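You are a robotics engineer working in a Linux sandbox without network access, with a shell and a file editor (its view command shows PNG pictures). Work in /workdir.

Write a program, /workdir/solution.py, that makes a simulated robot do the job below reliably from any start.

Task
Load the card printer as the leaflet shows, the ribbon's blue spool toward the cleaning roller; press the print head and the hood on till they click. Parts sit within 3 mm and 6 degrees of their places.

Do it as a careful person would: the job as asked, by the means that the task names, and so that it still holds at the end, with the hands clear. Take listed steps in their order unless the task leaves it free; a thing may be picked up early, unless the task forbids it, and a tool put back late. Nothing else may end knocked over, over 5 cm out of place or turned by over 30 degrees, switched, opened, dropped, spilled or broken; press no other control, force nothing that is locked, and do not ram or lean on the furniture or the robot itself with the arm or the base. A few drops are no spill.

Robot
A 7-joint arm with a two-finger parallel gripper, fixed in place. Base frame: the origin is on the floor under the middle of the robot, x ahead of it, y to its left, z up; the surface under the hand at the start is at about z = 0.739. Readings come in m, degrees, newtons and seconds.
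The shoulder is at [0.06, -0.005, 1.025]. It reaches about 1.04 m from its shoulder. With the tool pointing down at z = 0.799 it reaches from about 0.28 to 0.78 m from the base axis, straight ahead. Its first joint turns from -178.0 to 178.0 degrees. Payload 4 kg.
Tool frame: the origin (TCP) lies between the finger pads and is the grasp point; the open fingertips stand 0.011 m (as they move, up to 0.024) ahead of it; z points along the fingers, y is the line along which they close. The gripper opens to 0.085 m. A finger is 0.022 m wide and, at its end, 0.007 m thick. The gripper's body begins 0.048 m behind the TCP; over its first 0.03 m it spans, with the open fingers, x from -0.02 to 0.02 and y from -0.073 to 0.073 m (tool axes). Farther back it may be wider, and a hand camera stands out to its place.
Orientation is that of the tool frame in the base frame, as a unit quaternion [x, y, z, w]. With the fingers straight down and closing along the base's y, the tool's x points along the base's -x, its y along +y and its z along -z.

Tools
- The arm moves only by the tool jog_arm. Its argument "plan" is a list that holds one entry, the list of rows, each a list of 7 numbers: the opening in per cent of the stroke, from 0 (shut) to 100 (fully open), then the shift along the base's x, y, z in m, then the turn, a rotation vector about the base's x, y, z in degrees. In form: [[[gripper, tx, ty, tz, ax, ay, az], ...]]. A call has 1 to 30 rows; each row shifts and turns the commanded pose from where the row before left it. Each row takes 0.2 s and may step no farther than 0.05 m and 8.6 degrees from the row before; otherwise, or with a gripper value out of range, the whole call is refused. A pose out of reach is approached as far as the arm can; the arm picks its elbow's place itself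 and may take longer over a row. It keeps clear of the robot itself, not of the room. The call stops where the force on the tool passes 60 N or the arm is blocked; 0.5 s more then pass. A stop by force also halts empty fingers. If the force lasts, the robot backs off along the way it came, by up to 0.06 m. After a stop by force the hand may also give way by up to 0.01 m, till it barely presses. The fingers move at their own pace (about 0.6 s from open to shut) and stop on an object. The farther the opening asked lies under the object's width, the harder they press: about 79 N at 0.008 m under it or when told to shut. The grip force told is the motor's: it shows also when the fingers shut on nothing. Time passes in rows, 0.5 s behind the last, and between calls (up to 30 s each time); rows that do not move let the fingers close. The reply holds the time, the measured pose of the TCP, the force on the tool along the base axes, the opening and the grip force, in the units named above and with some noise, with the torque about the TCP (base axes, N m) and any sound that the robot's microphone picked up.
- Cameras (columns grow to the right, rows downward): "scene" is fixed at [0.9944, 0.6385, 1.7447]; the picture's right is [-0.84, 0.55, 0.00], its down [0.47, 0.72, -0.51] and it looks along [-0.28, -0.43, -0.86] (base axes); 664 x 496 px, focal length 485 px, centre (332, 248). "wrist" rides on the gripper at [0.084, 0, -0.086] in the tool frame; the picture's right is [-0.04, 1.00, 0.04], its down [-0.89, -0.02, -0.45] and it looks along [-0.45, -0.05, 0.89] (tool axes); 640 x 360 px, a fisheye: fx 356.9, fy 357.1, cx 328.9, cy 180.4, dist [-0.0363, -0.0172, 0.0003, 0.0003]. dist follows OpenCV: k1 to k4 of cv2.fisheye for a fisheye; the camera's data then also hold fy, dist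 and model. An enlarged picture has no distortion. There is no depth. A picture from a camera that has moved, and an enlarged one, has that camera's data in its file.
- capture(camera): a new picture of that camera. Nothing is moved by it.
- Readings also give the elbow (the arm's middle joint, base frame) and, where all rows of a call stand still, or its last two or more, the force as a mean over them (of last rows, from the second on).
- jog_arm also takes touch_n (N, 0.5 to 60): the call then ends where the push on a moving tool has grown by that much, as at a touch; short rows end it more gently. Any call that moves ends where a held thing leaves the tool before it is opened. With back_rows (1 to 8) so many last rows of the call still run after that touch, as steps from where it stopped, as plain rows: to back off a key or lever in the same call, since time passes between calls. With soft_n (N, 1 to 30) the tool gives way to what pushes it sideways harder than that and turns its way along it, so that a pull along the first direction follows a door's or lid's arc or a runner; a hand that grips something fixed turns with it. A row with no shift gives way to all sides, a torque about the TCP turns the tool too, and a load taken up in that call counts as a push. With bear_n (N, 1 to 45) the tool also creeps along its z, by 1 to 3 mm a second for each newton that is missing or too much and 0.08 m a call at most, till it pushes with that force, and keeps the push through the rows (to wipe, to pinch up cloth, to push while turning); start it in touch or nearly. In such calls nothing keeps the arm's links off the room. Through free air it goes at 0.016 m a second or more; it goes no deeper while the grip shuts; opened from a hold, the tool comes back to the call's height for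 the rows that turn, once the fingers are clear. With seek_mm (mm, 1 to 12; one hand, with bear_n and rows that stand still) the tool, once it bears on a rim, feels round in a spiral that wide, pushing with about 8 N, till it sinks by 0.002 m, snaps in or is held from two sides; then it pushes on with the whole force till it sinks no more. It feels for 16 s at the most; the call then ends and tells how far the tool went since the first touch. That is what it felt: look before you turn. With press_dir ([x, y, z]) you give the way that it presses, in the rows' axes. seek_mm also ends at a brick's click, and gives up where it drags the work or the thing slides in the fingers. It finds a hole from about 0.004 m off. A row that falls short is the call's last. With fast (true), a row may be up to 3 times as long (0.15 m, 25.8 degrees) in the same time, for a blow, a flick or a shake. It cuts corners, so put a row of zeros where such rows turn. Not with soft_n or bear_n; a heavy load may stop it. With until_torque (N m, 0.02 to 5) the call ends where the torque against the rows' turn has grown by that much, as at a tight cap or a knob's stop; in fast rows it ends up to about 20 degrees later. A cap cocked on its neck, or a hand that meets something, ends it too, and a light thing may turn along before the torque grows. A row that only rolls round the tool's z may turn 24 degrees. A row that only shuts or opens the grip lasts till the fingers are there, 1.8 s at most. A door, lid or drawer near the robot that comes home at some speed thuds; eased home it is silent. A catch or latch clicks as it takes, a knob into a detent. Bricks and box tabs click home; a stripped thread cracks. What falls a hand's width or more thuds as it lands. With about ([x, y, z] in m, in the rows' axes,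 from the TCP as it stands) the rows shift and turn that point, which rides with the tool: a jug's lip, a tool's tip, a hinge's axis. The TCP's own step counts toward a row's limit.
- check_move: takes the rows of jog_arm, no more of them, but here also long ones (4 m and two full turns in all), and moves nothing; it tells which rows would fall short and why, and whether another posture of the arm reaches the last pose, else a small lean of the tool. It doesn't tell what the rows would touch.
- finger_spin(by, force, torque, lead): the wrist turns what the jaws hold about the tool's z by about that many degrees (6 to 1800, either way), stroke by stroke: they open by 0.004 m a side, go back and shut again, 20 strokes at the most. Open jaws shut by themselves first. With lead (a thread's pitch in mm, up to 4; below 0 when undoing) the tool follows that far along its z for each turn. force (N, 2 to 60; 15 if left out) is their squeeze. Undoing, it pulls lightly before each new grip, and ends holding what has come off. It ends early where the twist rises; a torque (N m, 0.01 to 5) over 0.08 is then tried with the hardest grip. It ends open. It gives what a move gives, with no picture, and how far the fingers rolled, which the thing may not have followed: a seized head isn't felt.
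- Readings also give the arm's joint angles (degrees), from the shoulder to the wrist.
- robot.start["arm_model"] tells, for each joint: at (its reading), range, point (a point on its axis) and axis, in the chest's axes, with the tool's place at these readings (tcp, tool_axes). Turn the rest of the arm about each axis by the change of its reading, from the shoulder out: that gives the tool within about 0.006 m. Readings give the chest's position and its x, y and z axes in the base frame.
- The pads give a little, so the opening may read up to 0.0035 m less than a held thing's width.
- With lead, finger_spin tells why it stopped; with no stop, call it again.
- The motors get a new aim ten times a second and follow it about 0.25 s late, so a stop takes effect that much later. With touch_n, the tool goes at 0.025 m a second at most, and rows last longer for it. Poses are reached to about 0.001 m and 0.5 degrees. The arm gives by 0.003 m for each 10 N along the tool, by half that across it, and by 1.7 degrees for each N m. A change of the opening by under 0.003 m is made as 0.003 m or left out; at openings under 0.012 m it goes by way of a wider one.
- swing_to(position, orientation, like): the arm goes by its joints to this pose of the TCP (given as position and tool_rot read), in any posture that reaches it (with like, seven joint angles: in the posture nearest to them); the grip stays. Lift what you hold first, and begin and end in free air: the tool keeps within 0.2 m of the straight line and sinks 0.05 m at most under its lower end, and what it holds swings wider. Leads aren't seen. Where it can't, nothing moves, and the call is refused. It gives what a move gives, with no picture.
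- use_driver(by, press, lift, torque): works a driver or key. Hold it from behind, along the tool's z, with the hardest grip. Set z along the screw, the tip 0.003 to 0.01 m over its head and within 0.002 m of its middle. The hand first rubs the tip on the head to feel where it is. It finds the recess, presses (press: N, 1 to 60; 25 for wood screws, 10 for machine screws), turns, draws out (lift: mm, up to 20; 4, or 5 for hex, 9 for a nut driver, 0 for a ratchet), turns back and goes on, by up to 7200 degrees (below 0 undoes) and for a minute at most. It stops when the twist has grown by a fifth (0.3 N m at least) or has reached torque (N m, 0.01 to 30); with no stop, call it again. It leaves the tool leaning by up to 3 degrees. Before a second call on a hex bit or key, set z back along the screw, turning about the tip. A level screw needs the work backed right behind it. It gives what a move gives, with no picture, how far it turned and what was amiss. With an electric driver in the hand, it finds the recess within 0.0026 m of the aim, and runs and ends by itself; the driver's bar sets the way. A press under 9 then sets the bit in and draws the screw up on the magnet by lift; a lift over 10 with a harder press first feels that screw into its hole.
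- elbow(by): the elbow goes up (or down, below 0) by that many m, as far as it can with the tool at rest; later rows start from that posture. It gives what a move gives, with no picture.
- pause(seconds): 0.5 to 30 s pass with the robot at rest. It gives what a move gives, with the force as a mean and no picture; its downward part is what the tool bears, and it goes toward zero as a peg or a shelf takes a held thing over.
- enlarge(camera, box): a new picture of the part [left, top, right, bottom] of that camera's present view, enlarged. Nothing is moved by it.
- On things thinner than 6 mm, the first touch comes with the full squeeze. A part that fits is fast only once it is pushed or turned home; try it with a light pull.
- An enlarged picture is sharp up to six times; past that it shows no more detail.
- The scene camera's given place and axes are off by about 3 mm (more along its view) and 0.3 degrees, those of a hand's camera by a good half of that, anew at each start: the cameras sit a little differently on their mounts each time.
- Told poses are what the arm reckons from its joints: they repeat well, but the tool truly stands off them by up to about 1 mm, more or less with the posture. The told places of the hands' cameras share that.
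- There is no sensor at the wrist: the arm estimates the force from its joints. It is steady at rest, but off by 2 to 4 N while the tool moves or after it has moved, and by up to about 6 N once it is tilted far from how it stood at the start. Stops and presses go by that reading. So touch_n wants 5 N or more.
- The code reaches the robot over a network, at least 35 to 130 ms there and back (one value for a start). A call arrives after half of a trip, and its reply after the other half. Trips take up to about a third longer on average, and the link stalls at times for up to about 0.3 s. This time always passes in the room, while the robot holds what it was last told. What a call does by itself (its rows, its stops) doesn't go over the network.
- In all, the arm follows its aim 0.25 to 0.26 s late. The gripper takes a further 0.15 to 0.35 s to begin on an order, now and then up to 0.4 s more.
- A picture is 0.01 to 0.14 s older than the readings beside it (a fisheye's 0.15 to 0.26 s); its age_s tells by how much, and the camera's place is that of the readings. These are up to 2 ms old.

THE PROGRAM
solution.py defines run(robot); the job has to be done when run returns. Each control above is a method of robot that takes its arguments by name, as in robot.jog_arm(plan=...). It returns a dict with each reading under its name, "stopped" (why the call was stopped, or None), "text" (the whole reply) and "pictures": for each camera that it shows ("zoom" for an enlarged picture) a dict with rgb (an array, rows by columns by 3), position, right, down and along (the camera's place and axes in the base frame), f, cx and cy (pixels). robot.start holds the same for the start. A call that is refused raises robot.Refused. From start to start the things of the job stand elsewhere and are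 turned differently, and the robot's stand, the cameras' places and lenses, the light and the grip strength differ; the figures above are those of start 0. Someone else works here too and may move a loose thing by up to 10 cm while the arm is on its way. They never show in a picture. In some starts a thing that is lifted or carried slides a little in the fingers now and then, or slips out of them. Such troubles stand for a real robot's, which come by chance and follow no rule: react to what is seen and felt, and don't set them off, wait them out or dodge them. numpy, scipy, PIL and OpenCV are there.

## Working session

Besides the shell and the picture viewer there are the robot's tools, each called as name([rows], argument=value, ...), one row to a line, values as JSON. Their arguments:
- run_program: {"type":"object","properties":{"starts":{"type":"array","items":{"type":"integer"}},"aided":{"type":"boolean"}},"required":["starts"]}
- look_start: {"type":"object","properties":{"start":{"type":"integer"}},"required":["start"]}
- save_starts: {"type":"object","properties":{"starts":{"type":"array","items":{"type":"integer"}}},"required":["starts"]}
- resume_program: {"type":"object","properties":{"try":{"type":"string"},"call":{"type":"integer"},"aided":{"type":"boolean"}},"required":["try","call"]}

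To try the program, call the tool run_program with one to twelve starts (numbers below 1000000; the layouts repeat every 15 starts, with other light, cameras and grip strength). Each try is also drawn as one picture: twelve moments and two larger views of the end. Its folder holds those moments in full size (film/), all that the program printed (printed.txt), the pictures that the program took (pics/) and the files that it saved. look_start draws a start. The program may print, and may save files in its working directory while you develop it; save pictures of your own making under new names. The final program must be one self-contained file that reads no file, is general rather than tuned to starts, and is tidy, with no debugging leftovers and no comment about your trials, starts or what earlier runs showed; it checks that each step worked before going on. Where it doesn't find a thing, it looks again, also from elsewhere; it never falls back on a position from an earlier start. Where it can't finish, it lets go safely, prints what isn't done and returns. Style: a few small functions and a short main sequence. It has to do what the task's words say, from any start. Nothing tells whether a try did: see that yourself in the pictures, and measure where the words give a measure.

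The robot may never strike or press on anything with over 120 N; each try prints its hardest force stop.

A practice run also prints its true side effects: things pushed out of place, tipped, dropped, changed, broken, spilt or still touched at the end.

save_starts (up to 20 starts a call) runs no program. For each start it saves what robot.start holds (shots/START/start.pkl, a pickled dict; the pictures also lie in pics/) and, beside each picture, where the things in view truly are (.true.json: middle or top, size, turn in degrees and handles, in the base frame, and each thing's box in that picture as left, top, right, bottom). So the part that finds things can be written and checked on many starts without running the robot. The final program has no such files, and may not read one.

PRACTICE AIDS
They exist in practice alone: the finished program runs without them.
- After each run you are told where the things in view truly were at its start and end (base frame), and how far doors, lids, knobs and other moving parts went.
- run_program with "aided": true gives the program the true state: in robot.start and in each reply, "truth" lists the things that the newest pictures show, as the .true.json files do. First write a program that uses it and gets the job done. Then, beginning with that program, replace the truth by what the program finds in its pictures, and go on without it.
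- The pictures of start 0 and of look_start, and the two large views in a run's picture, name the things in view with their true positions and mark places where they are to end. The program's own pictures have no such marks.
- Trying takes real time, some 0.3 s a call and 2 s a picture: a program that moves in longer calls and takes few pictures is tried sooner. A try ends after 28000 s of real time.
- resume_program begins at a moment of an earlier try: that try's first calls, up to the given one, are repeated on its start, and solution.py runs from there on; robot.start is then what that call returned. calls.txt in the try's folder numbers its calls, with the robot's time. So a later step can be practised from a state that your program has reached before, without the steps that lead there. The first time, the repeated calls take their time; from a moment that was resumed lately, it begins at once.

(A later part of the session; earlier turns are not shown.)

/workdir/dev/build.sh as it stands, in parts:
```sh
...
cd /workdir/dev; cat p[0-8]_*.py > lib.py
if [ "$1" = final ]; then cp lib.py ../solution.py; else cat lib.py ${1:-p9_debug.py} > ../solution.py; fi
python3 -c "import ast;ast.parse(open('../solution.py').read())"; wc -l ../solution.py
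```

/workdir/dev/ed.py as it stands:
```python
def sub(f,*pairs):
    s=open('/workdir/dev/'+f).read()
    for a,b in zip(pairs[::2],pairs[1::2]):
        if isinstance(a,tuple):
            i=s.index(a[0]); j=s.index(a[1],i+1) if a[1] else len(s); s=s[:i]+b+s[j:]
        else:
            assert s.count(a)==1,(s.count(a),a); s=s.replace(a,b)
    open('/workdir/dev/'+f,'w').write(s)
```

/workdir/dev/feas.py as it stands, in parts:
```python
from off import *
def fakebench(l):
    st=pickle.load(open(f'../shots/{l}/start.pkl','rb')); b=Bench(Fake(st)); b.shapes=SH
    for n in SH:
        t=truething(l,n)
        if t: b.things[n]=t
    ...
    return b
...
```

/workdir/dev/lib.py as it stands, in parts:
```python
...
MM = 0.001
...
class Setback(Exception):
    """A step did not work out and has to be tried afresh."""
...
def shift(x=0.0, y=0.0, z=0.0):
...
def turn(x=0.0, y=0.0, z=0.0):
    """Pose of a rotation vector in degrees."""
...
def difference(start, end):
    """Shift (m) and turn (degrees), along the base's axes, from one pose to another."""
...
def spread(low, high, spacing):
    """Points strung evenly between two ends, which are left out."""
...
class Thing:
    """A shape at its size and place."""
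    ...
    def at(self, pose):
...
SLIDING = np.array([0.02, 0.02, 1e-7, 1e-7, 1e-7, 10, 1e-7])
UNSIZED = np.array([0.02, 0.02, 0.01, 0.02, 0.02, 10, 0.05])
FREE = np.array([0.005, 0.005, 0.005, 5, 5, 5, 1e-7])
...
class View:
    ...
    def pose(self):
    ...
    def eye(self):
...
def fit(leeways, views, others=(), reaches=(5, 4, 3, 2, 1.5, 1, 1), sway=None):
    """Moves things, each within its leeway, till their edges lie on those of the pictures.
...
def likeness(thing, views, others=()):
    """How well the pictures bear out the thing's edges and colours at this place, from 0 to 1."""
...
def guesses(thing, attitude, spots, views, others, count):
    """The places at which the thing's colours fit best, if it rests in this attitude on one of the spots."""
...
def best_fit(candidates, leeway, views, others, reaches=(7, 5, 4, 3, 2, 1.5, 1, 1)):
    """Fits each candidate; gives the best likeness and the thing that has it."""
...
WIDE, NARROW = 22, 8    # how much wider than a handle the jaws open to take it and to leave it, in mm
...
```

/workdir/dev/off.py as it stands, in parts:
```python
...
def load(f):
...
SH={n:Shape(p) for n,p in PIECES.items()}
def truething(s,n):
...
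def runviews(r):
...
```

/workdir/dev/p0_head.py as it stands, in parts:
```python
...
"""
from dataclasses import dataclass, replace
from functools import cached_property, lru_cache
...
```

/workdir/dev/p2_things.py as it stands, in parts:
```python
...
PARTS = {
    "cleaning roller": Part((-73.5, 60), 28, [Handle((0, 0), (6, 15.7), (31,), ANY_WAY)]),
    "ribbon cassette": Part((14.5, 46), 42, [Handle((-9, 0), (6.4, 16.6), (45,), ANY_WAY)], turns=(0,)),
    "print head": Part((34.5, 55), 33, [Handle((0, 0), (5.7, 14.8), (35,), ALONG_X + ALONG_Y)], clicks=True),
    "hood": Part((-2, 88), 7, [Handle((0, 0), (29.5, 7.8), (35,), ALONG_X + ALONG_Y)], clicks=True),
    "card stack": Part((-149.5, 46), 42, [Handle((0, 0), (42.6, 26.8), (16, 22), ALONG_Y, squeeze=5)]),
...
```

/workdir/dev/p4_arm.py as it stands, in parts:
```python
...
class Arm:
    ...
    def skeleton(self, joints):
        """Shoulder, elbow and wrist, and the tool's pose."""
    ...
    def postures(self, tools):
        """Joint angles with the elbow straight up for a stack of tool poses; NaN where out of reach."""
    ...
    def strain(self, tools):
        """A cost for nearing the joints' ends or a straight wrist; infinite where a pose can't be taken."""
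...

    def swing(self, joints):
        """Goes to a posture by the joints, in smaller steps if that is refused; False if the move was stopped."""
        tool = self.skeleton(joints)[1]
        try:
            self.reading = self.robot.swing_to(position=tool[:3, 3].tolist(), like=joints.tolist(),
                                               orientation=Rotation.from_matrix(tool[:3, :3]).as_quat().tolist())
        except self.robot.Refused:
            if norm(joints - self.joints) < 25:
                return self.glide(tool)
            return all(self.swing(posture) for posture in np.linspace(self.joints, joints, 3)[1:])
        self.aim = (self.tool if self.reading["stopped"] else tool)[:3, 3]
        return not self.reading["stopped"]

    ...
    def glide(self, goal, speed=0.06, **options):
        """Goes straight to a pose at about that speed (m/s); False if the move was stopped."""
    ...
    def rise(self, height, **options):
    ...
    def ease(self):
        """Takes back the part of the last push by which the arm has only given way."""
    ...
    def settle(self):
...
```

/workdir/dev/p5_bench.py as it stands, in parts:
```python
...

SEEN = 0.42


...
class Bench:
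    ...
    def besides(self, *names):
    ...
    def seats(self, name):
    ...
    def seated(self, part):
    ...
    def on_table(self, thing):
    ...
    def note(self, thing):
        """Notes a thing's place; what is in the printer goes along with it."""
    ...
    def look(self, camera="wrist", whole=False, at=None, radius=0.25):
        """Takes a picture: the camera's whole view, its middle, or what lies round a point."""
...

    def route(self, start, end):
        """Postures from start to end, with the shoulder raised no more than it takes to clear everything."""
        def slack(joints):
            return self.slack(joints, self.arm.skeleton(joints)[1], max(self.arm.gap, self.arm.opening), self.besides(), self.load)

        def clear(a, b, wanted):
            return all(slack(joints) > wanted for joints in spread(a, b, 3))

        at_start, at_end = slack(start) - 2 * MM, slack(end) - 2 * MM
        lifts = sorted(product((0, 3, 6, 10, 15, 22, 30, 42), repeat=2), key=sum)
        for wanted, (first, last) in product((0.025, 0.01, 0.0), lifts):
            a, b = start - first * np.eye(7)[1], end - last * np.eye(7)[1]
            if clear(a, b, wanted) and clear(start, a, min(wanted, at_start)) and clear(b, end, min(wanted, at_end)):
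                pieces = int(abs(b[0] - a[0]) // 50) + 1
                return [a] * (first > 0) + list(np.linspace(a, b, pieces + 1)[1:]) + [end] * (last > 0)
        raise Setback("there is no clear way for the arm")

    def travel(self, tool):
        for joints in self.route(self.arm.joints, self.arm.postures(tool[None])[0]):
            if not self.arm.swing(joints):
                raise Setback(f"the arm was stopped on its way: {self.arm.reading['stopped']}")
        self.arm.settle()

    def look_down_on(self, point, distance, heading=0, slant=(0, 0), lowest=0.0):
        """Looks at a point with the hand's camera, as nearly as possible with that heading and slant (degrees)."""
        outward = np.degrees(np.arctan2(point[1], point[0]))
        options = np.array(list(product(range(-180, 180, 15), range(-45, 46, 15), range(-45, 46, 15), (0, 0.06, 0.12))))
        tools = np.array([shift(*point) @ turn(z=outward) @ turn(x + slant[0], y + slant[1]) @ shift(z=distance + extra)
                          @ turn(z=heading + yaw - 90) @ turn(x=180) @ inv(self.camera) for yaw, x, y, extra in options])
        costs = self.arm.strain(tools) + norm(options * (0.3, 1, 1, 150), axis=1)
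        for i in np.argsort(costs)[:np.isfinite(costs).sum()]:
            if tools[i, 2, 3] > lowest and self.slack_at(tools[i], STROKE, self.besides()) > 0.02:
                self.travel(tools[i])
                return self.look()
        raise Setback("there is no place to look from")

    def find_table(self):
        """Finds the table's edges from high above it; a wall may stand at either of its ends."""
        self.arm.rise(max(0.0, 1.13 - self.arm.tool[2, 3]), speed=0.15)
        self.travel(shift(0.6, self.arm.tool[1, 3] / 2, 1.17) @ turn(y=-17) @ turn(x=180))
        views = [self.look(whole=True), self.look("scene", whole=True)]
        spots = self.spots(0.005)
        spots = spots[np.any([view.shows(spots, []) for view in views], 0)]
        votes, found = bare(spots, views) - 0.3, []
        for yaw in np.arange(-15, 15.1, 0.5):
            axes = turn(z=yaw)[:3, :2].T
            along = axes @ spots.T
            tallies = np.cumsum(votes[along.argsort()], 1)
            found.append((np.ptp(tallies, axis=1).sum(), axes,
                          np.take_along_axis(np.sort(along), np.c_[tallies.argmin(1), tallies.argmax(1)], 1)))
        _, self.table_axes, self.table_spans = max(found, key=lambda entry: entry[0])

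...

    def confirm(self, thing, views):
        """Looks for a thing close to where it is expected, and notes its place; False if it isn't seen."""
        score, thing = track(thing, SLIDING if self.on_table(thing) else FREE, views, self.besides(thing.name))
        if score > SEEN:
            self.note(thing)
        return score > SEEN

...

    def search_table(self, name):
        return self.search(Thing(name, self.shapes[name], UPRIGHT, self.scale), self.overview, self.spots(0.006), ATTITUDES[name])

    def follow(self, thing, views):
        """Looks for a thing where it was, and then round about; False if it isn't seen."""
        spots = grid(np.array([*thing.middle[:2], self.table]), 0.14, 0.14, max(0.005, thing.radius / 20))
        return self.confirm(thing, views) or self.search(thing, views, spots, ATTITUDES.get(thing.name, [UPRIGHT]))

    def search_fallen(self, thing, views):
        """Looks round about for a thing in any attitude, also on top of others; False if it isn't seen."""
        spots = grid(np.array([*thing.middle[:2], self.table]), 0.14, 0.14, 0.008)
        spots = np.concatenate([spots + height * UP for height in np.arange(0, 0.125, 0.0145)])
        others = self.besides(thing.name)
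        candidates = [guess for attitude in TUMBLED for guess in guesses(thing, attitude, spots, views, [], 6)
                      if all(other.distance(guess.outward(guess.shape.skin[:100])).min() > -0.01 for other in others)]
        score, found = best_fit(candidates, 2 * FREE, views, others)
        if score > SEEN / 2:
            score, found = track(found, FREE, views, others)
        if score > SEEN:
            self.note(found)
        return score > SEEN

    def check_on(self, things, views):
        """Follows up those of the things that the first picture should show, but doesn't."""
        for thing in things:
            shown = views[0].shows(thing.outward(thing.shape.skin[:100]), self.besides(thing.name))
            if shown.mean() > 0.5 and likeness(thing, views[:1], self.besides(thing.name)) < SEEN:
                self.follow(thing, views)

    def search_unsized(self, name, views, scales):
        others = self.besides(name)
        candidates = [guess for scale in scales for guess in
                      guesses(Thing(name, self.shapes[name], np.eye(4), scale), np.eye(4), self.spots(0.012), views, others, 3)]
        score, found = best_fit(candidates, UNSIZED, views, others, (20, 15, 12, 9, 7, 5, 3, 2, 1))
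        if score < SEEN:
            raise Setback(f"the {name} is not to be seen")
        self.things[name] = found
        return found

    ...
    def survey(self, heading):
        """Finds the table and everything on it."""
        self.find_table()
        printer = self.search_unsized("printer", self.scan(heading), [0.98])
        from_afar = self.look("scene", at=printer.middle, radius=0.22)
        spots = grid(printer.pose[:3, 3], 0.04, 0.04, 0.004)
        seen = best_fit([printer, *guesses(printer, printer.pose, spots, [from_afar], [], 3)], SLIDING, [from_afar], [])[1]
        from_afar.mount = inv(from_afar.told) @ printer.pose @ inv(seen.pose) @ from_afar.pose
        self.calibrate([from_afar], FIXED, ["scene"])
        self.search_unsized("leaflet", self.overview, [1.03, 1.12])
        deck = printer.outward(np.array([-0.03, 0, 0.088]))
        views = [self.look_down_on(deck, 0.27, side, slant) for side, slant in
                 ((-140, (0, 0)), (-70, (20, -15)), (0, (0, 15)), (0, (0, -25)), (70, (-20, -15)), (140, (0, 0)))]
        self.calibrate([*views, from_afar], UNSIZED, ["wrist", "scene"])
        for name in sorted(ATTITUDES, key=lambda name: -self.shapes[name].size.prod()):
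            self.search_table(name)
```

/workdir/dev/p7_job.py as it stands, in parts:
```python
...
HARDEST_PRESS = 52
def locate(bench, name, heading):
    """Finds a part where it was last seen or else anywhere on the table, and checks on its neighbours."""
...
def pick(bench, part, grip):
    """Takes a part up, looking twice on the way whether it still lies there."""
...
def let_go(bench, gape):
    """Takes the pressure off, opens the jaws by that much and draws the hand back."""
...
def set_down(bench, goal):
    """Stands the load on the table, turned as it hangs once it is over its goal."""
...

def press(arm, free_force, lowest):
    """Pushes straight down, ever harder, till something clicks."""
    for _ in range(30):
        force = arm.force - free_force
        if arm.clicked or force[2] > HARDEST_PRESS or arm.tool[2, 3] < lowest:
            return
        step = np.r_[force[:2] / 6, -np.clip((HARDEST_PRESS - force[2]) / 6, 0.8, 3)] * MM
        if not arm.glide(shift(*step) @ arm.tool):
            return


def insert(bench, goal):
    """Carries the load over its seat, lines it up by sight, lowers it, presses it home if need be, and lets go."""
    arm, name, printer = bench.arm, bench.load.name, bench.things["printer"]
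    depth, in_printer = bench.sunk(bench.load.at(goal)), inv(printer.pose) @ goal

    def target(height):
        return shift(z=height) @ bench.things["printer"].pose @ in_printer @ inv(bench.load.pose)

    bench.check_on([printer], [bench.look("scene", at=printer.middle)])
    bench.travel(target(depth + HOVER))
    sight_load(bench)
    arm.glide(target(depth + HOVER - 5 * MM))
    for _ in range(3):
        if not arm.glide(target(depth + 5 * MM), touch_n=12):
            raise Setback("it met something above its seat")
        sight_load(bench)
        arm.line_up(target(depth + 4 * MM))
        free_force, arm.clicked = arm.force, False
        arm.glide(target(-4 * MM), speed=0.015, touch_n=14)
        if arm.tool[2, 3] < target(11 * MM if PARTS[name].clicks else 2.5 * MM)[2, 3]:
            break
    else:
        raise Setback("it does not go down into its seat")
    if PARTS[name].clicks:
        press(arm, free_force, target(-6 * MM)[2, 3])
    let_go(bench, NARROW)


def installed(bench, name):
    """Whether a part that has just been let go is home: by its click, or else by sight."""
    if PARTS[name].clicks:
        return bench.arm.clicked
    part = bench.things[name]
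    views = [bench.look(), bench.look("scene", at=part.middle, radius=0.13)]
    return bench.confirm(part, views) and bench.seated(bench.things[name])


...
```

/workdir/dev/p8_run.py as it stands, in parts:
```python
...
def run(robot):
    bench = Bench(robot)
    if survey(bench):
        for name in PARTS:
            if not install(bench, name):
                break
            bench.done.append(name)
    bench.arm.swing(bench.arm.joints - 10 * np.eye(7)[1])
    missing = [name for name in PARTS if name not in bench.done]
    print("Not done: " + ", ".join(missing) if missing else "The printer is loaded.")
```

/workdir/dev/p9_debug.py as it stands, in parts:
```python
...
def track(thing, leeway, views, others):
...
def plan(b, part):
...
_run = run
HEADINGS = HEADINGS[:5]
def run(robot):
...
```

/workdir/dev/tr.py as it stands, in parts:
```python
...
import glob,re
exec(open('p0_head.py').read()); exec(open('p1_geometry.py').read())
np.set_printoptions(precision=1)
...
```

```bash
cd /workdir/dev; python3 tr.py 016_start10 193 223 | cut -c1-130; python3 tr.py 016_start10 253 275 | cut -c1-130; python3 vw.py 016_start10 199 204; cp /tmp/a.png /tmp/b.png; python3 tr.py 016_start12 235 300 | grep fit
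```

```text
193 settle<travel [0.0 0.0 0.0] g18 [711.7 293.6 920.9] F[0.6 -1.4 -1.6] gap31.0/58 
   fit print head [59, 60] 0.66 [-0.4 -0.5 -0.4] [-0.3 0.3 -0.0]
   195 SIGHT in hand [ 0.53 -0.01 -0.09] [-0.11 0.82 0.19] printer [ 0.03 -0.19] -0.05
196 glide<insert [0.0 -1.6 -5.3] g18 [711.6 292.0 915.3] F[0.7 -1.5 -3.2] gap31.0/58 
197 glide<insert [0.1 0.0 -24.7] g18 [712.1 291.8 890.6] F[0.6 -0.5 -2.1] gap31.0/58 
   fit print head [61, 62] 0.68 [0.1 0.1 0.1] [0.2 -0.2 -0.0]
   199 SIGHT in hand [-0.5 -0.25 -0.24] [ 0.06 -0.36 0.03] printer [0.02 0.02] 0.01
200 glide<line_up [-0.6 0.3 -1.3] g18 [711.5 292.4 889.5] F[0.7 -1.0 -1.3] gap31.0/58 
201 glide<insert [0.0 -0.3 -41.2] g18 [711.6 291.4 868.9] F[0.4 -1.4 3.1] gap31.0/57 stopped in row 13: the force on the tool chan
202 glide<insert [-0.1 0.7 21.4] g18 [710.7 292.6 888.3] F[0.6 -1.7 -1.1] gap31.0/57 
   fit print head [63, 64] 0.68 [0.0 -0.3 -0.1] [-0.1 0.0 -0.1]
   204 SIGHT in hand [-0.02 -0.27 -0.14] [0.02 0.11 0.06] printer [-0.01 0.02] 0.00
205 glide<line_up [0.5 -0.5 0.8] g18 [711.9 292.1 889.7] F[0.9 -0.8 -0.4] gap31.0/58 
206 glide<line_up [-0.7 0.0 -0.6] g18 [710.0 292.6 888.2] F[1.2 -0.6 -2.0] gap31.0/58 
207 glide<line_up [1.2 -0.5 0.9] g18 [711.7 292.5 889.8] F[2.1 0.1 -2.4] gap31.0/58 
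208 glide<line_up [-0.5 -0.4 -0.7] g18 [711.2 291.8 889.4] F[2.1 -0.2 -1.7] gap31.0/57 
209 glide<insert [0.0 0.3 -41.3] g18 [712.0 291.9 863.1] F[1.5 0.7 -6.9] gap31.0/58 stopped in row 13: the force on the tool chang
210 glide<press [-0.1 0.1 -3.0] g18 [711.6 292.0 864.0] F[2.1 1.0 -2.6] gap31.0/57 
211 glide<press [-0.0 0.1 -3.0] g18 [711.7 292.0 864.0] F[0.0 -0.4 2.9] gap31.0/58 
212 glide<press [-0.4 -0.1 -3.0] g18 [711.8 291.8 861.8] F[1.5 0.7 3.4] gap31.0/57 
213 glide<press [-0.2 0.1 -3.0] g18 [711.8 291.8 861.7] F[0.8 0.0 6.1] gap31.0/58 
214 glide<press [-0.2 0.0 -3.0] g18 [711.8 291.8 861.4] F[-0.4 -0.8 9.4] gap31.0/58 
215 glide<press [-0.4 -0.1 -3.0] g18 [711.7 291.9 859.3] F[-1.1 -0.9 10.2] gap31.0/58 
216 glide<press [-0.6 -0.1 -3.0] g18 [711.5 291.8 859.3] F[-1.3 -0.7 13.4] gap31.0/58 
217 glide<press [-0.6 -0.1 -3.0] g18 [711.4 291.8 859.3] F[-1.8 -1.9 17.0] gap31.0/58 
218 glide<press [-0.7 -0.3 -3.0] g18 [711.2 291.7 859.3] F[-1.3 -1.1 20.3] gap31.0/58 
219 glide<press [-0.6 -0.2 -3.0] g18 [711.4 291.5 859.2] F[-2.5 -1.8 23.6] gap31.0/58 
220 glide<press [-0.8 -0.3 -3.0] g18 [711.3 291.7 853.0] F[2.0 -0.1 17.7] gap31.0/58  heard: snap
221 ease<let_go [3.9 0.4 22.9] g18 [711.6 292.2 853.1] F[3.5 1.7 -5.9] gap31.0/58 
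222 settle<set_jaws [0.0 0.0 0.0] g39 [711.6 292.2 853.1] F[0.9 -1.0 -0.2] gap40.0/0 
223 glide<let_go [-4.9 -9.7 59.0] g39 [706.3 281.1 916.0] F[1.7 -0.7 -0.5] gap40.0/0 
253 settle<travel [0.0 0.0 0.0] g4 [697.8 263.2 927.6] F[1.0 -1.3 -1.3] gap16.6/58 
   fit hood [73, 74] 0.67 [0.1 -0.6 -0.3] [-0.1 0.6 0.1]
   255 SIGHT in hand [ 0.26 -0.46 0.28] [-0.48 0.26 -0.07] printer [-0.22 0.09] 0.02
256 glide<insert [-0.9 -0.4 -4.9] g4 [696.5 263.1 923.1] F[1.1 -2.1 -1.5] gap16.6/58 
257 glide<insert [0.4 -0.3 -25.4] g4 [697.4 262.8 896.7] F[1.5 -2.4 -1.7] gap16.6/58 
   fit hood [75, 76] 0.68 [-0.2 -0.2 0.2] [0.0 0.5 -0.0]
   259 SIGHT in hand [-0.13 0.03 -0.19] [-0.34 0.06 0.07] printer [-0.1 -0.02] 0.05
260 glide<line_up [-0.9 -0.1 -0.2] g4 [696.1 263.0 896.5] F[1.7 -1.1 -1.9] gap16.6/58 
261 glide<insert [0.4 -0.3 -15.0] g4 [696.8 262.0 886.8] F[-0.4 -3.0 5.8] gap16.6/57 
262 glide<press [-0.3 -0.3 -3.0] g4 [696.8 262.0 886.7] F[0.0 -2.4 9.0] gap16.6/58 
263 glide<press [-0.3 -0.2 -3.0] g4 [696.9 262.1 886.6] F[-0.2 -2.5 11.5] gap16.6/58 
264 glide<press [-0.3 -0.2 -3.0] g4 [696.8 262.0 886.5] F[0.3 -1.7 14.6] gap16.6/58 
265 glide<press [-0.2 -0.1 -3.0] g4 [696.9 262.1 886.3] F[0.3 -1.9 17.9] gap16.6/57 
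266 glide<press [-0.2 -0.1 -3.0] g4 [696.8 262.3 886.3] F[0.0 -3.0 21.5] gap16.6/58 
267 glide<press [-0.3 -0.3 -3.0] g4 [696.7 262.2 886.1] F[-0.8 -2.6 24.9] gap16.6/58 
268 glide<press [-0.4 -0.3 -3.0] g4 [696.7 262.2 886.0] F[-1.7 -3.2 28.8] gap16.6/58 
269 glide<press [-0.5 -0.3 -3.0] g4 [696.7 262.2 886.0] F[-1.0 -2.4 31.9] gap16.6/58 
270 glide<press [-0.4 -0.2 -3.0] g4 [696.7 262.2 886.0] F[-2.2 -3.0 35.5] gap16.6/57 
271 glide<press [-0.7 -0.3 -2.5] g4 [696.7 262.2 885.9] F[-2.0 -2.6 37.2] gap16.6/58 
272 glide<press [-0.6 -0.2 -2.2] g4 [696.5 261.9 885.2] F[-3.7 -3.4 37.7] gap16.6/58  heard: snap
273 ease<let_go [4.1 2.3 35.1] g4 [696.6 261.9 885.2] F[0.4 -2.0 -0.9] gap16.6/58 
274 settle<set_jaws [0.0 0.0 0.0] g25 [696.7 261.9 885.1] F[-0.1 -1.3 0.2] gap24.5/0 
275 glide<let_go [-3.0 -4.7 59.7] g25 [693.3 257.8 945.2] F[0.1 -0.5 -0.7] gap24.5/0 
   fit card catcher [75, 76] 0.58 [0.8 0.9 -0.0] [0.0 0.0 0.2]
   fit card catcher [77] 0.60 [-1.6 -1.2 0.0] [-0.0 -0.0 -0.4]
   fit card catcher [78] 0.48 [-0.0 0.3 0.0] [-0.0 0.0 -0.0]
   fit card catcher [80, 81] 0.44 [-0.1 0.0 -1.8] [0.2 0.8 -0.0]
   fit card catcher [82, 83] 0.45 [-0.4 0.6 -1.0] [0.1 1.0 0.1]
   fit card catcher [84, 85] 0.49 [-0.1 -1.2 -0.3] [-0.7 0.3 -0.1]
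```

View /tmp/b.png

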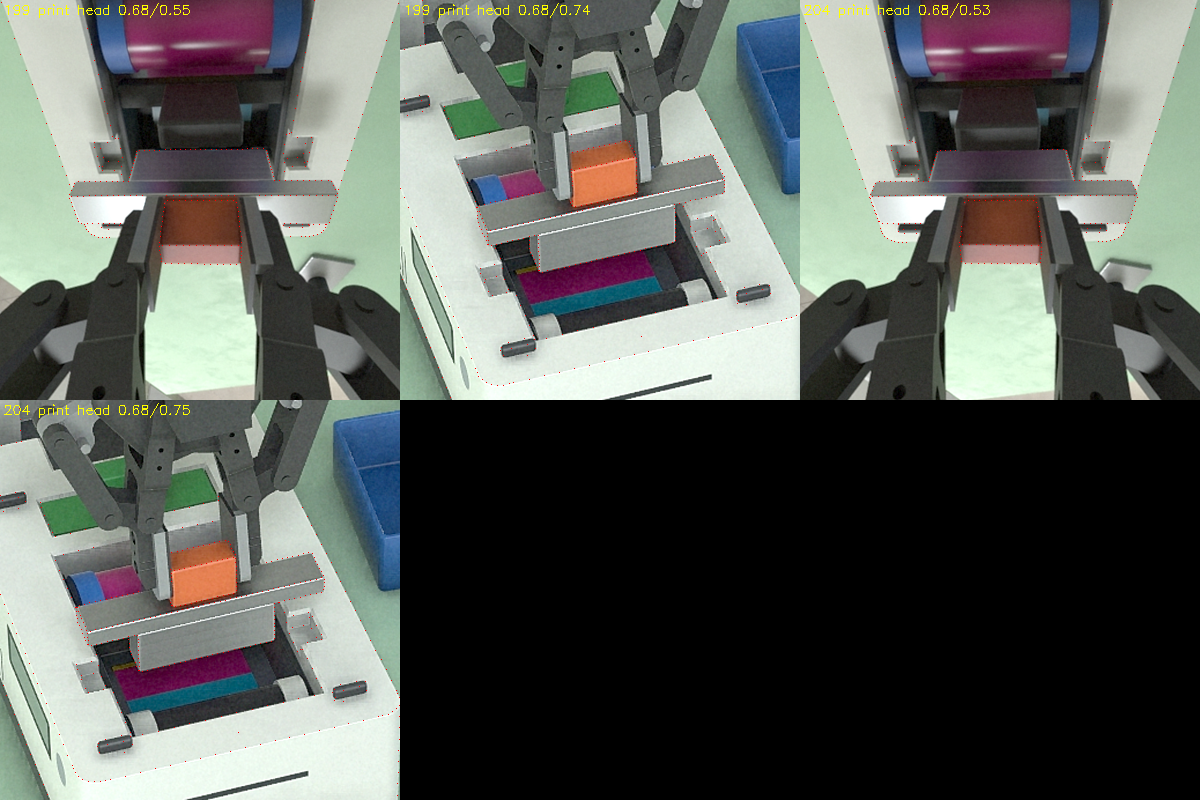

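```bash
cd /workdir/dev; python3 - <<'E'
import pickle
for r in ('016_start12','016_start10'):
    d=pickle.load(open(f'../runs/{r}/log.pkl','rb'))
    print([(c,round(sc,2)) for c,nm,p0,p1,sc,vs,_ in d['fits'] if 'catch' in nm])
E
python3 vw.py 016_start12 $(python3 -c "
import pickle
d=pickle.load(open('../runs/016_start12/log.pkl','rb'))
print(*[c for c,nm,*_ in d['fits'] if 'catch' in nm][-3:])")
```

```text
[(34, np.float64(0.65)), (38, np.float64(0.7)), (235, np.float64(0.58)), (239, np.float64(0.6)), (241, np.float64(0.48)), (251, np.float64(0.44)), (255, np.float64(0.45)), (262, np.float64(0.49))]
[(34, np.float64(0.68)), (38, np.float64(0.62)), (346, np.float64(0.6)), (351, np.float64(0.47)), (353, np.float64(0.47)), (363, np.float64(0.52)), (367, np.float64(0.55)), (376, np.float64(0.63))]
```

View /tmp/a.png

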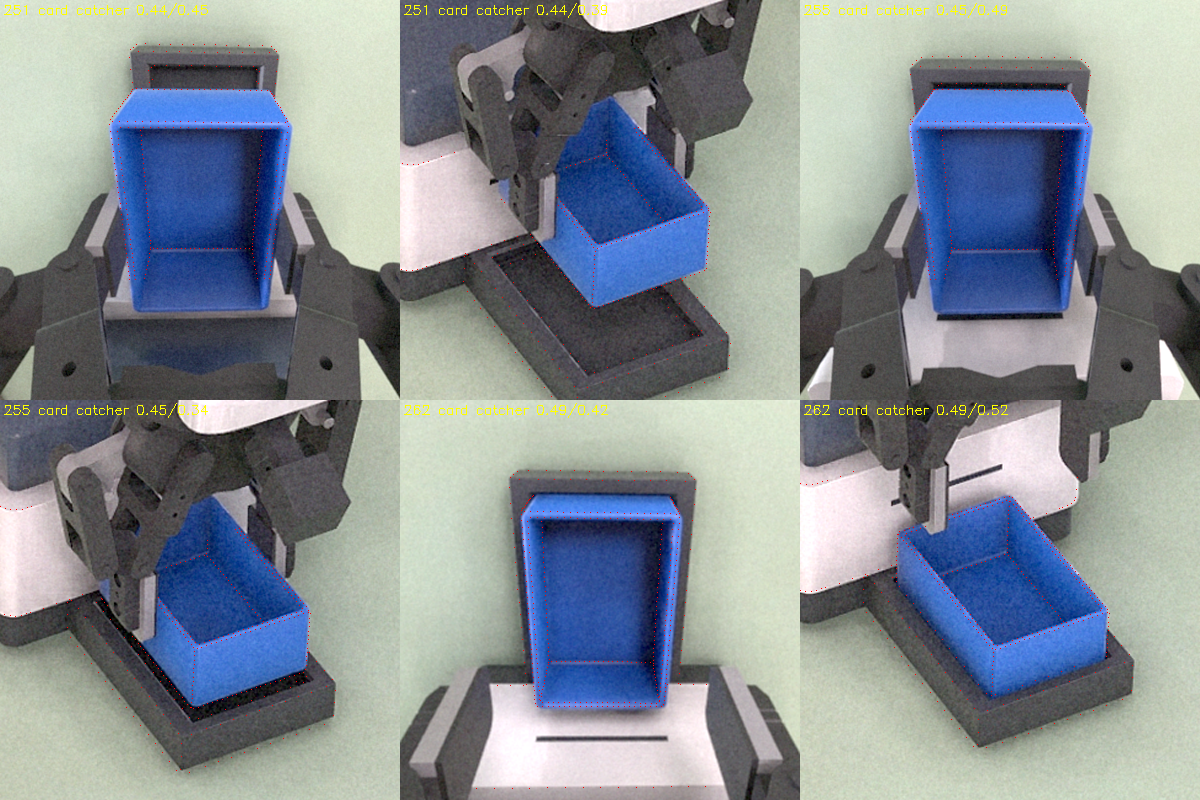

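```bash
cd /workdir/dev; cat > /tmp/e.py <<'E'
import sys; sys.path.insert(0,'/workdir/dev')
from ed import sub
sub('p4_arm.py',
'''    def swing(self, joints):''','''    def lifted(self, joints, height):
        """The posture with the tool straight above by that much; the same posture if there is no such one nearby."""
        tools = shift(z=height) @ self.skeleton(joints)[1][None]
        posture = self.postures(tools)[0]
        return posture if height and np.isfinite(self.strain(tools)[0]) and norm(posture - joints) < 60 else joints

    def swing(self, joints):''')
sub('p5_bench.py',
'SEEN = 0.42\n','FOUND, CONFIRMED = 0.42, 0.3    # the likeness asked of a thing at a new place, and where it is expected\n',
('    def route(self','    def travel('),'''    def route(self, start, end):
        """Postures from start to end that lift the hand and the shoulder no more than it takes to clear everything."""
        @lru_cache(maxsize=None)
        def slack(*joints):
            tool = self.arm.skeleton(np.array(joints))[1]
            return self.slack(np.array(joints), tool, max(self.arm.gap, self.arm.opening), self.besides(), self.load)

        def clear(path, wanted):
            return all(slack(*joints) > wanted for a, b in zip(path, path[1:]) for joints in spread(a, b, 3))

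        def way_up(joints, height, angle):
            lifted = self.arm.lifted(joints, height)
            return [joints, lifted, lifted - angle * np.eye(7)[1]]

        angles = sorted(product((0, 3, 6, 10, 15, 22, 30, 42), repeat=2), key=sum)
        for wanted, height, (first, last) in product((0.025, 0.01, 0.0), (0, 0.05, 0.1), angles):
            up, down = way_up(start, height, first), way_up(end, height, last)
            if all(clear(way, min(wanted, slack(*way[0]) - 2 * MM)) for way in (up, down)) and clear([up[2], down[2]], wanted):
                path = [*up, *np.linspace(up[2], down[2], int(abs(end[0] - start[0]) // 50) + 2), *down[::-1]]
                return [b for a, b in zip(path, path[1:]) if norm(b - a) > 0.01]
        raise Setback("there is no clear way for the arm")

''',
'''    def look_down_on(''','''    def withdraw(self):
        """Takes the hand high above the table."""
        self.travel(shift(0.6, self.arm.tool[1, 3] / 2, 1.17) @ turn(y=-17) @ turn(x=180))

    def look_down_on(''',
'''speed=0.15)
        self.travel(shift(0.6, self.arm.tool[1, 3] / 2, 1.17) @ turn(y=-17) @ turn(x=180))
''','''speed=0.15)
        self.withdraw()
''',
('    def confirm(','    def search_table('),'''    def confirm(self, thing, views, needed=CONFIRMED):
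        """Looks for a thing close to where it is expected, and notes its place; False if it isn't seen."""
        score, thing = track(thing, SLIDING if self.on_table(thing) else FREE, views, self.besides(thing.name))
        if score > needed:
            self.note(thing)
        return score > needed

    def search(self, thing, views, spots, attitudes):
        """Looks for a thing that rests on one of the spots, and notes its place; False if it isn't seen."""
        others = self.besides(thing.name)
        candidates = [guess for attitude in attitudes for guess in guesses(thing, attitude, spots, views, others, 6)]
        return bool(candidates) and self.confirm(best_fit(candidates, SLIDING, views, others)[1], views, FOUND)

''',
'return self.confirm(thing, views) or self.search(','return self.confirm(thing, views, FOUND) or self.search(',
'score > SEEN / 2','score > FOUND / 2',
'''        if score > SEEN:
            self.note(found)
        return score > SEEN''','''        if score > FOUND:
            self.note(found)
        return score > FOUND''',
'thing.name)) < SEEN','thing.name)) < FOUND','if score < SEEN','if score < FOUND')
sub('p7_job.py','score < SEEN','score < CONFIRMED',
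('def press(','def insert('),'''def press(arm, free_force, hardest, lowest):
    """Pushes straight down, ever harder, till something clicks or the tool is that low; False if neither comes."""
    for _ in range(30):
        if arm.clicked or arm.tool[2, 3] < lowest:
            return True
        force = arm.force - free_force
        step = np.r_[force[:2] / 6, -np.clip((hardest - force[2]) / 3, 1.5, 3)] * MM
        if force[2] > hardest or not arm.glide(shift(*step) @ arm.tool):
            break
    return arm.clicked


def lower(arm, goal, clicks):
    """Lowers the tool to a pose, pressing hard only if the load has to click in there; False if it doesn't get home."""
    free_force, arm.clicked, height = arm.force, False, goal[2, 3]
    arm.glide(shift(z=-4 * MM) @ goal, speed=0.015, touch_n=14)
    home = press(arm, free_force, 10, height + (12 if clicks else 2.5) * MM)
    if home and clicks:
        home = press(arm, free_force, HARDEST_PRESS, height - 6 * MM) and arm.clicked
    arm.ease()
    return home


''',
('        free_force, arm.clicked = arm.force, False\n        arm.glide(target(-4','def installed('),'''        if lower(arm, target(0), PARTS[name].clicks):
            return let_go(bench, NARROW)
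    raise Setback("it does not go home in its seat")


''')
E
python3 /tmp/e.py; ./build.sh; python3 lint.py; cat > /tmp/l.py <<'E'
import sys; sys.path.insert(0,'/workdir/dev')
from off import *
for r in ('016_start3','016_start10','016_start12'):
    s,d,V=runviews(r); t=truething(s,'leaflet'); p=truething(s,'printer'); P=Thing('printer',SH['printer'],*d['things']['printer']); L=Thing('leaflet',SH['leaflet'],*d['things']['leaflet'])
    print(r,[x.round(4) for x in difference(inv(p.pose)@t.pose,inv(P.pose)@L.pose)],t.scale,L.scale)
    for v in V: v.mount=d['mounts'][v.camera]
    L2,=fit({L:UNSIZED},V[2:6],[P]); print('  ',[x.round(4) for x in difference(inv(p.pose)@t.pose,inv(P.pose)@L2.pose)],L2.scale,likeness(L,V[2:6]),likeness(L2,V[2:6]))
E
python3 /tmp/l.py
```

```text
1280 ../solution.py
unused globals: ['json', 'time']
unused methods: []
016_start3 [array([ 0.0052,  0.0036, -0.0058]), array([ 0.0008, -0.004 , -0.1992])] 1.135204081632653 1.1288325601726887
   [array([ 0.0068, -0.0023,  0.0022]), array([ 0.0005, -0.0051, -0.2991])] 1.1147358727118626 0.4683260443382513 0.6884402207647181
016_start10 [array([0.0024, 0.0009, 0.005 ]), array([0.0002, 0.0054, 0.0929])] 1.030612244897959 1.0310360304680466
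   [array([0.0021, 0.0005, 0.0024]), array([0.0006, 0.0056, 0.0985])] 1.032305940358442 0.6883044952511043 0.8018421761311256Traceback (most recent call last):
  File "/tmp/l.py", line 5, in <module>
    print(r,[x.round(4) for x in difference(inv(p.pose)@t.pose,inv(P.pose)@L.pose)],t.scale,L.scale)
                                                        ^^^^^^
AttributeError: 'NoneType' object has no attribute 'pose'
```

```bash
cd /workdir/dev; cat > /tmp/e.py <<'E'
import sys; sys.path.insert(0,'/workdir/dev')
from ed import sub
sub('p0_head.py','from dataclasses','from contextlib import suppress\nfrom dataclasses')
sub('p5_bench.py','        self.search_unsized("leaflet"','        leaflet = self.search_unsized("leaflet"',
'''["wrist", "scene"])
''','''["wrist", "scene"])
        self.note(*fit({leaflet: UNSIZED}, self.overview, self.besides("leaflet")))
''')
sub('p7_job.py',('def installed(',''),'''def check_seat(bench, name):
    """Looks whether a part that has just been let go sits in its place."""
    part = bench.things[name]
    views = [bench.look(), bench.look("scene", at=part.middle, radius=0.13)]
    if not (bench.confirm(part, views) and bench.seated(bench.things[name])):
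        raise Setback("it does not sit in its place")


def recover(bench):
    """Leaves the hand empty and clear after a setback; a load goes back to where it came from."""
    arm = bench.arm
    arm.settle()
    if bench.load and arm.holding:
        with suppress(Setback, bench.robot.Refused):
            return set_down(bench, bench.taken_from)
        if arm.holding:
            arm.rise(bench.table - arm.tool[2, 3], touch_n=8)
    let_go(bench, NARROW)


def install(bench, name):
    for heading in HEADINGS:
        try:
            part = locate(bench, name, heading)
            if bench.seated(part) and not PARTS[name].clicks:
                return True
            grip, goal = plan(bench, part)
            pick(bench, part, grip)
            if bench.on_table(part.at(goal)):
                set_down(bench, goal)
                continue
            insert(bench, goal)
            if not PARTS[name].clicks:
                check_seat(bench, name)
            return True
        except (Setback, bench.robot.Refused) as setback:
            print(f"{name}: {setback}")
            recover(bench)
    return False


''')
sub('p8_run.py','''    bench.arm.swing(bench.arm.joints - 10 * np.eye(7)[1])
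''','''    with suppress(Setback, robot.Refused):
        bench.withdraw()
''')
sub('p9_debug.py','HEADINGS[:5]','HEADINGS[:7]')
E
python3 /tmp/e.py; ./build.sh; python3 lint.py; cat > /tmp/r.py <<'E'
import sys; sys.path.insert(0,'/workdir/dev')
from feas import *
s,d,V=runviews('016_start3'); b=fakebench(3)
f=[x for x in d['fits'] if x[0]==258][0]
b.things={n:Thing(n,SH[n],*x) for n,x in f[6].items()}; b.table=b.things['printer'].pose[2,3]
b.arm.reading=d['calls'][259][2]; b.arm.opening=49
b.load=Thing('card stack',SH['card stack'],inv(b.arm.tool)@f[3],b.scale); b.arm.reading=d['calls'][260][2]
goal=shift(z=.077)@b.seats('card stack')[0]@inv(b.load.pose)
for g in b.seats('card stack'):
    goal=shift(z=.077)@g@inv(b.load.pose); t=time.time()
    r=b.route(b.arm.joints,b.arm.postures(goal[None])[0]); print(time.time()-t,[b.arm.skeleton(j)[1][:3,3].round(3) for j in r])
E
python3 /tmp/r.py
```

```text
1281 ../solution.py
unused globals: ['json', 'time']
unused methods: []
0.31693053245544434 [array([0.504, 0.068, 0.868]), array([0.524, 0.074, 0.948]), array([ 0.667, -0.182,  0.99 ]), array([ 0.665, -0.181,  0.956]), array([ 0.664, -0.182,  0.906])]
0.1847832202911377 [array([0.504, 0.068, 0.868]), array([0.524, 0.074, 0.948]), array([ 0.663, -0.173,  0.956]), array([ 0.663, -0.174,  0.906])]
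```

run_program(starts=[0,16,2,4,20,21])

```text
start 0: the program ran to its end; ended at 412 s after 163 calls; force stops 0; side effects: none; picture: runs/017_start0/film.png
truly, at the start (base frame, m): cleaning roller middle [0.701, -0.131, 0.765], turned -118.0 degrees; ribbon cassette middle [0.704, 0.598, 0.773], turned -156.0 degrees; blank card stack middle [0.513, -0.125, 0.759], turned 173.0 degrees; card weight middle [0.822, 0.33, 0.754], turned -168.0 degrees; card catcher middle [0.695, -0.294, 0.758], turned 100.0 degrees; print head middle [0.509, 0.018, 0.749], turned -29.0 degrees; printer hood middle [0.469, 0.399, 0.769], turned -129.0 degrees; card printer leaflet middle [0.343, 0.055, 0.863], turned 88.0 degrees; card printer middle [0.678, 0.147, 0.788], turned 108.0 degrees
truly, at the end (base frame, m): cleaning roller middle [0.701, 0.076, 0.826], turned -72.0 degrees; ribbon cassette middle [0.704, 0.598, 0.773], turned -156.0 degrees; blank card stack middle [0.513, -0.125, 0.759], turned 173.0 degrees; card weight middle [0.822, 0.33, 0.754], turned -168.0 degrees; card catcher middle [0.695, -0.294, 0.758], turned 100.0 degrees; print head middle [0.509, 0.018, 0.749], turned -29.0 degrees; printer hood middle [0.469, 0.399, 0.769], turned -129.0 degrees; card printer middle [0.678, 0.147, 0.788], turned 108.0 degrees
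ribbon cassette: it no longer lies where it was seen
ribbon cassette: it no longer lies where it was seen
ribbon cassette: it no longer lies where it was seen
ribbon cassette: it no longer lies where it was seen
ribbon cassette: it no longer lies where it was seen
ribbon cassette: it no longer lies where it was seen
ribbon cassette: it no longer lies where it was seen
Not done: ribbon cassette, print head, hood, card stack, card weight, card catcher

start 16: the program ran to its end; ended at 527 s after 214 calls; force stops 0; side effects: none; picture: runs/017_start16/film.png
truly, at the start (base frame, m): cleaning roller middle [0.763, -0.152, 0.766], turned -63.0 degrees; ribbon cassette middle [0.587, 0.497, 0.773], turned -48.0 degrees; blank card stack middle [0.605, -0.142, 0.76], turned 16.0 degrees; card weight middle [0.544, 0.103, 0.755], turned 154.0 degrees; card catcher middle [0.831, 0.33, 0.759], turned 108.0 degrees; print head middle [0.66, -0.357, 0.751], turned 28.0 degrees; printer hood middle [0.5, 0.287, 0.77], turned -113.0 degrees; card printer leaflet middle [0.366, -0.049, 0.866], turned 91.0 degrees; card printer middle [0.705, 0.149, 0.787], turned 96.0 degrees; print head rest middle [0.579, -0.247, 0.751], turned 48.0 degrees
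truly, at the end (base frame, m): cleaning roller middle [0.712, 0.08, 0.822], turned -84.0 degrees; ribbon cassette middle [0.704, 0.162, 0.816], turned 96.0 degrees; blank card stack middle [0.605, -0.142, 0.76], turned 16.0 degrees; card weight middle [0.544, 0.103, 0.755], turned 154.0 degrees; card catcher middle [0.831, 0.33, 0.759], turned 108.0 degrees; print head middle [0.66, -0.357, 0.751], turned 28.0 degrees; printer hood middle [0.5, 0.287, 0.77], turned -113.0 degrees; print head rest middle [0.579, -0.247, 0.751], turned 48.0 degrees; card printer leaflet middle [0.366, -0.049, 0.866], turned 91.0 degrees
ribbon cassette: it no longer lies where it was seen
print head: the arm was stopped on its way: the arm was blocked; the commanded pose is now the measured one
print head: the arm was stopped on its way: the arm was blocked; the commanded pose is now the measured one
print head: the arm was stopped on its way: the arm was blocked; the commanded pose is now the measured one
print head: the arm was stopped on its way: the arm was blocked; the commanded pose is now the measured one
print head: the arm was stopped on its way: the arm was blocked; the commanded pose is now the measured one
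print head: the arm was stopped on its way: the arm was blocked; the commanded pose is now the measured one
print head: the arm was stopped on its way: the arm was blocked (forearm on something outside); the commanded pose is now the measured one
Not done: print head, hood, card stack, card weight, card catcher

start 2: the program ran to its end; ended at 527 s after 292 calls; force stops 0; side effects: none; picture: runs/017_start2/film.png
truly, at the start (base frame, m): cleaning roller middle [0.591, -0.458, 0.767], turned -25.0 degrees; ribbon cassette middle [0.659, 0.427, 0.775], turned 147.0 degrees; blank card stack middle [0.464, -0.003, 0.76], turned -97.0 degrees; card weight middle [0.837, 0.21, 0.755], turned 98.0 degrees; card catcher middle [0.661, -0.315, 0.759], turned 102.0 degrees; print head middle [0.478, -0.23, 0.75], turned 138.0 degrees; printer hood middle [0.466, 0.188, 0.771], turned 84.0 degrees; card printer leaflet middle [0.31, -0.138, 0.875], turned 87.0 degrees
truly, at the end (base frame, m): blank card stack middle [0.699, -0.138, 0.808], turned 104.0 degrees; card weight middle [0.7, -0.137, 0.842], turned 104.0 degrees; card catcher middle [0.626, 0.164, 0.776], turned 104.0 degrees; printer hood middle [0.663, 0.01, 0.861], turned -76.0 degrees; card printer middle [0.663, 0.012, 0.79], turned 104.0 degrees
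ribbon cassette: it no longer lies where it was seen
The printer is loaded.

start 4: the program ran to its end; ended at 531 s after 281 calls; force stops 0; side effects: none; picture: runs/017_start4/film.png
truly, at the start (base frame, m): cleaning roller middle [0.646, -0.183, 0.759], turned 130.0 degrees; ribbon cassette middle [0.567, 0.397, 0.767], turned -109.0 degrees; blank card stack middle [0.48, -0.114, 0.753], turned -102.0 degrees; card weight middle [0.705, 0.356, 0.748], turned -45.0 degrees; card catcher middle [0.766, -0.201, 0.752], turned 13.0 degrees; print head middle [0.593, -0.372, 0.743], turned -13.0 degrees; printer hood middle [0.394, 0.3, 0.763], turned -74.0 degrees; card printer leaflet middle [0.314, -0.037, 0.871], turned 88.0 degrees
truly, at the end (base frame, m): card weight middle [0.614, -0.063, 0.831], turned -92.0 degrees; card catcher middle [0.626, 0.236, 0.768], turned -92.0 degrees; printer hood middle [0.619, 0.082, 0.85], turned -92.0 degrees; card printer middle [0.62, 0.084, 0.781], turned 88.0 degrees
The printer is loaded.

start 20: the program ran to its end; ended at 556 s after 293 calls; force stops 0; side effects: none; picture: runs/017_start20/film.png
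truly, at the start (base frame, m): cleaning roller middle [0.763, -0.07, 0.759], turned 40.0 degrees; ribbon cassette middle [0.422, 0.406, 0.767], turned -94.0 degrees; blank card stack middle [0.601, -0.111, 0.754], turned 138.0 degrees; card weight middle [0.472, 0.199, 0.749], turned 99.0 degrees; card catcher middle [0.555, 0.444, 0.753], turned -176.0 degrees; print head middle [0.463, -0.028, 0.744], turned 29.0 degrees; printer hood middle [0.466, 0.611, 0.763], turned -23.0 degrees; card printer leaflet middle [0.307, 0.05, 0.877], turned 88.0 degrees; print head rest middle [0.538, -0.169, 0.744], turned 49.0 degrees; card printer middle [0.669, 0.149, 0.781], turned 58.0 degrees
truly, at the end (base frame, m): card weight middle [0.595, 0.027, 0.829], turned 58.0 degrees; card catcher middle [0.746, 0.273, 0.768], turned -121.0 degrees; printer hood middle [0.668, 0.148, 0.847], turned -122.0 degrees; card printer middle [0.669, 0.149, 0.781], turned 58.0 degrees
The printer is loaded.

start 21: the program ran to its end; ended at 779 s after 401 calls; force stops 0; side effects: none; picture: runs/017_start21/film.png
truly, at the start (base frame, m): cleaning roller middle [0.616, 0.243, 0.774], turned -76.0 degrees; ribbon cassette middle [0.82, -0.364, 0.782], turned -134.0 degrees; blank card stack middle [0.783, 0.13, 0.768], turned -51.0 degrees; card weight middle [0.779, -0.099, 0.763], turned -1.0 degrees; card catcher middle [0.641, -0.368, 0.767], turned 8.0 degrees; print head middle [0.492, 0.166, 0.758], turned -33.0 degrees; printer hood middle [0.467, -0.454, 0.778], turned -169.0 degrees
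truly, at the end (base frame, m): blank card stack middle [0.558, 0.054, 0.815], turned 110.0 degrees; card weight middle [0.559, 0.054, 0.849], turned 110.0 degrees; card catcher middle [0.663, -0.237, 0.783], turned -70.0 degrees; printer hood middle [0.609, -0.088, 0.869], turned -70.0 degrees; card printer middle [0.61, -0.09, 0.797], turned -70.0 degrees
print head: it no longer lies where it was seen
card catcher: it does not go home in its seat
The printer is loaded.
```

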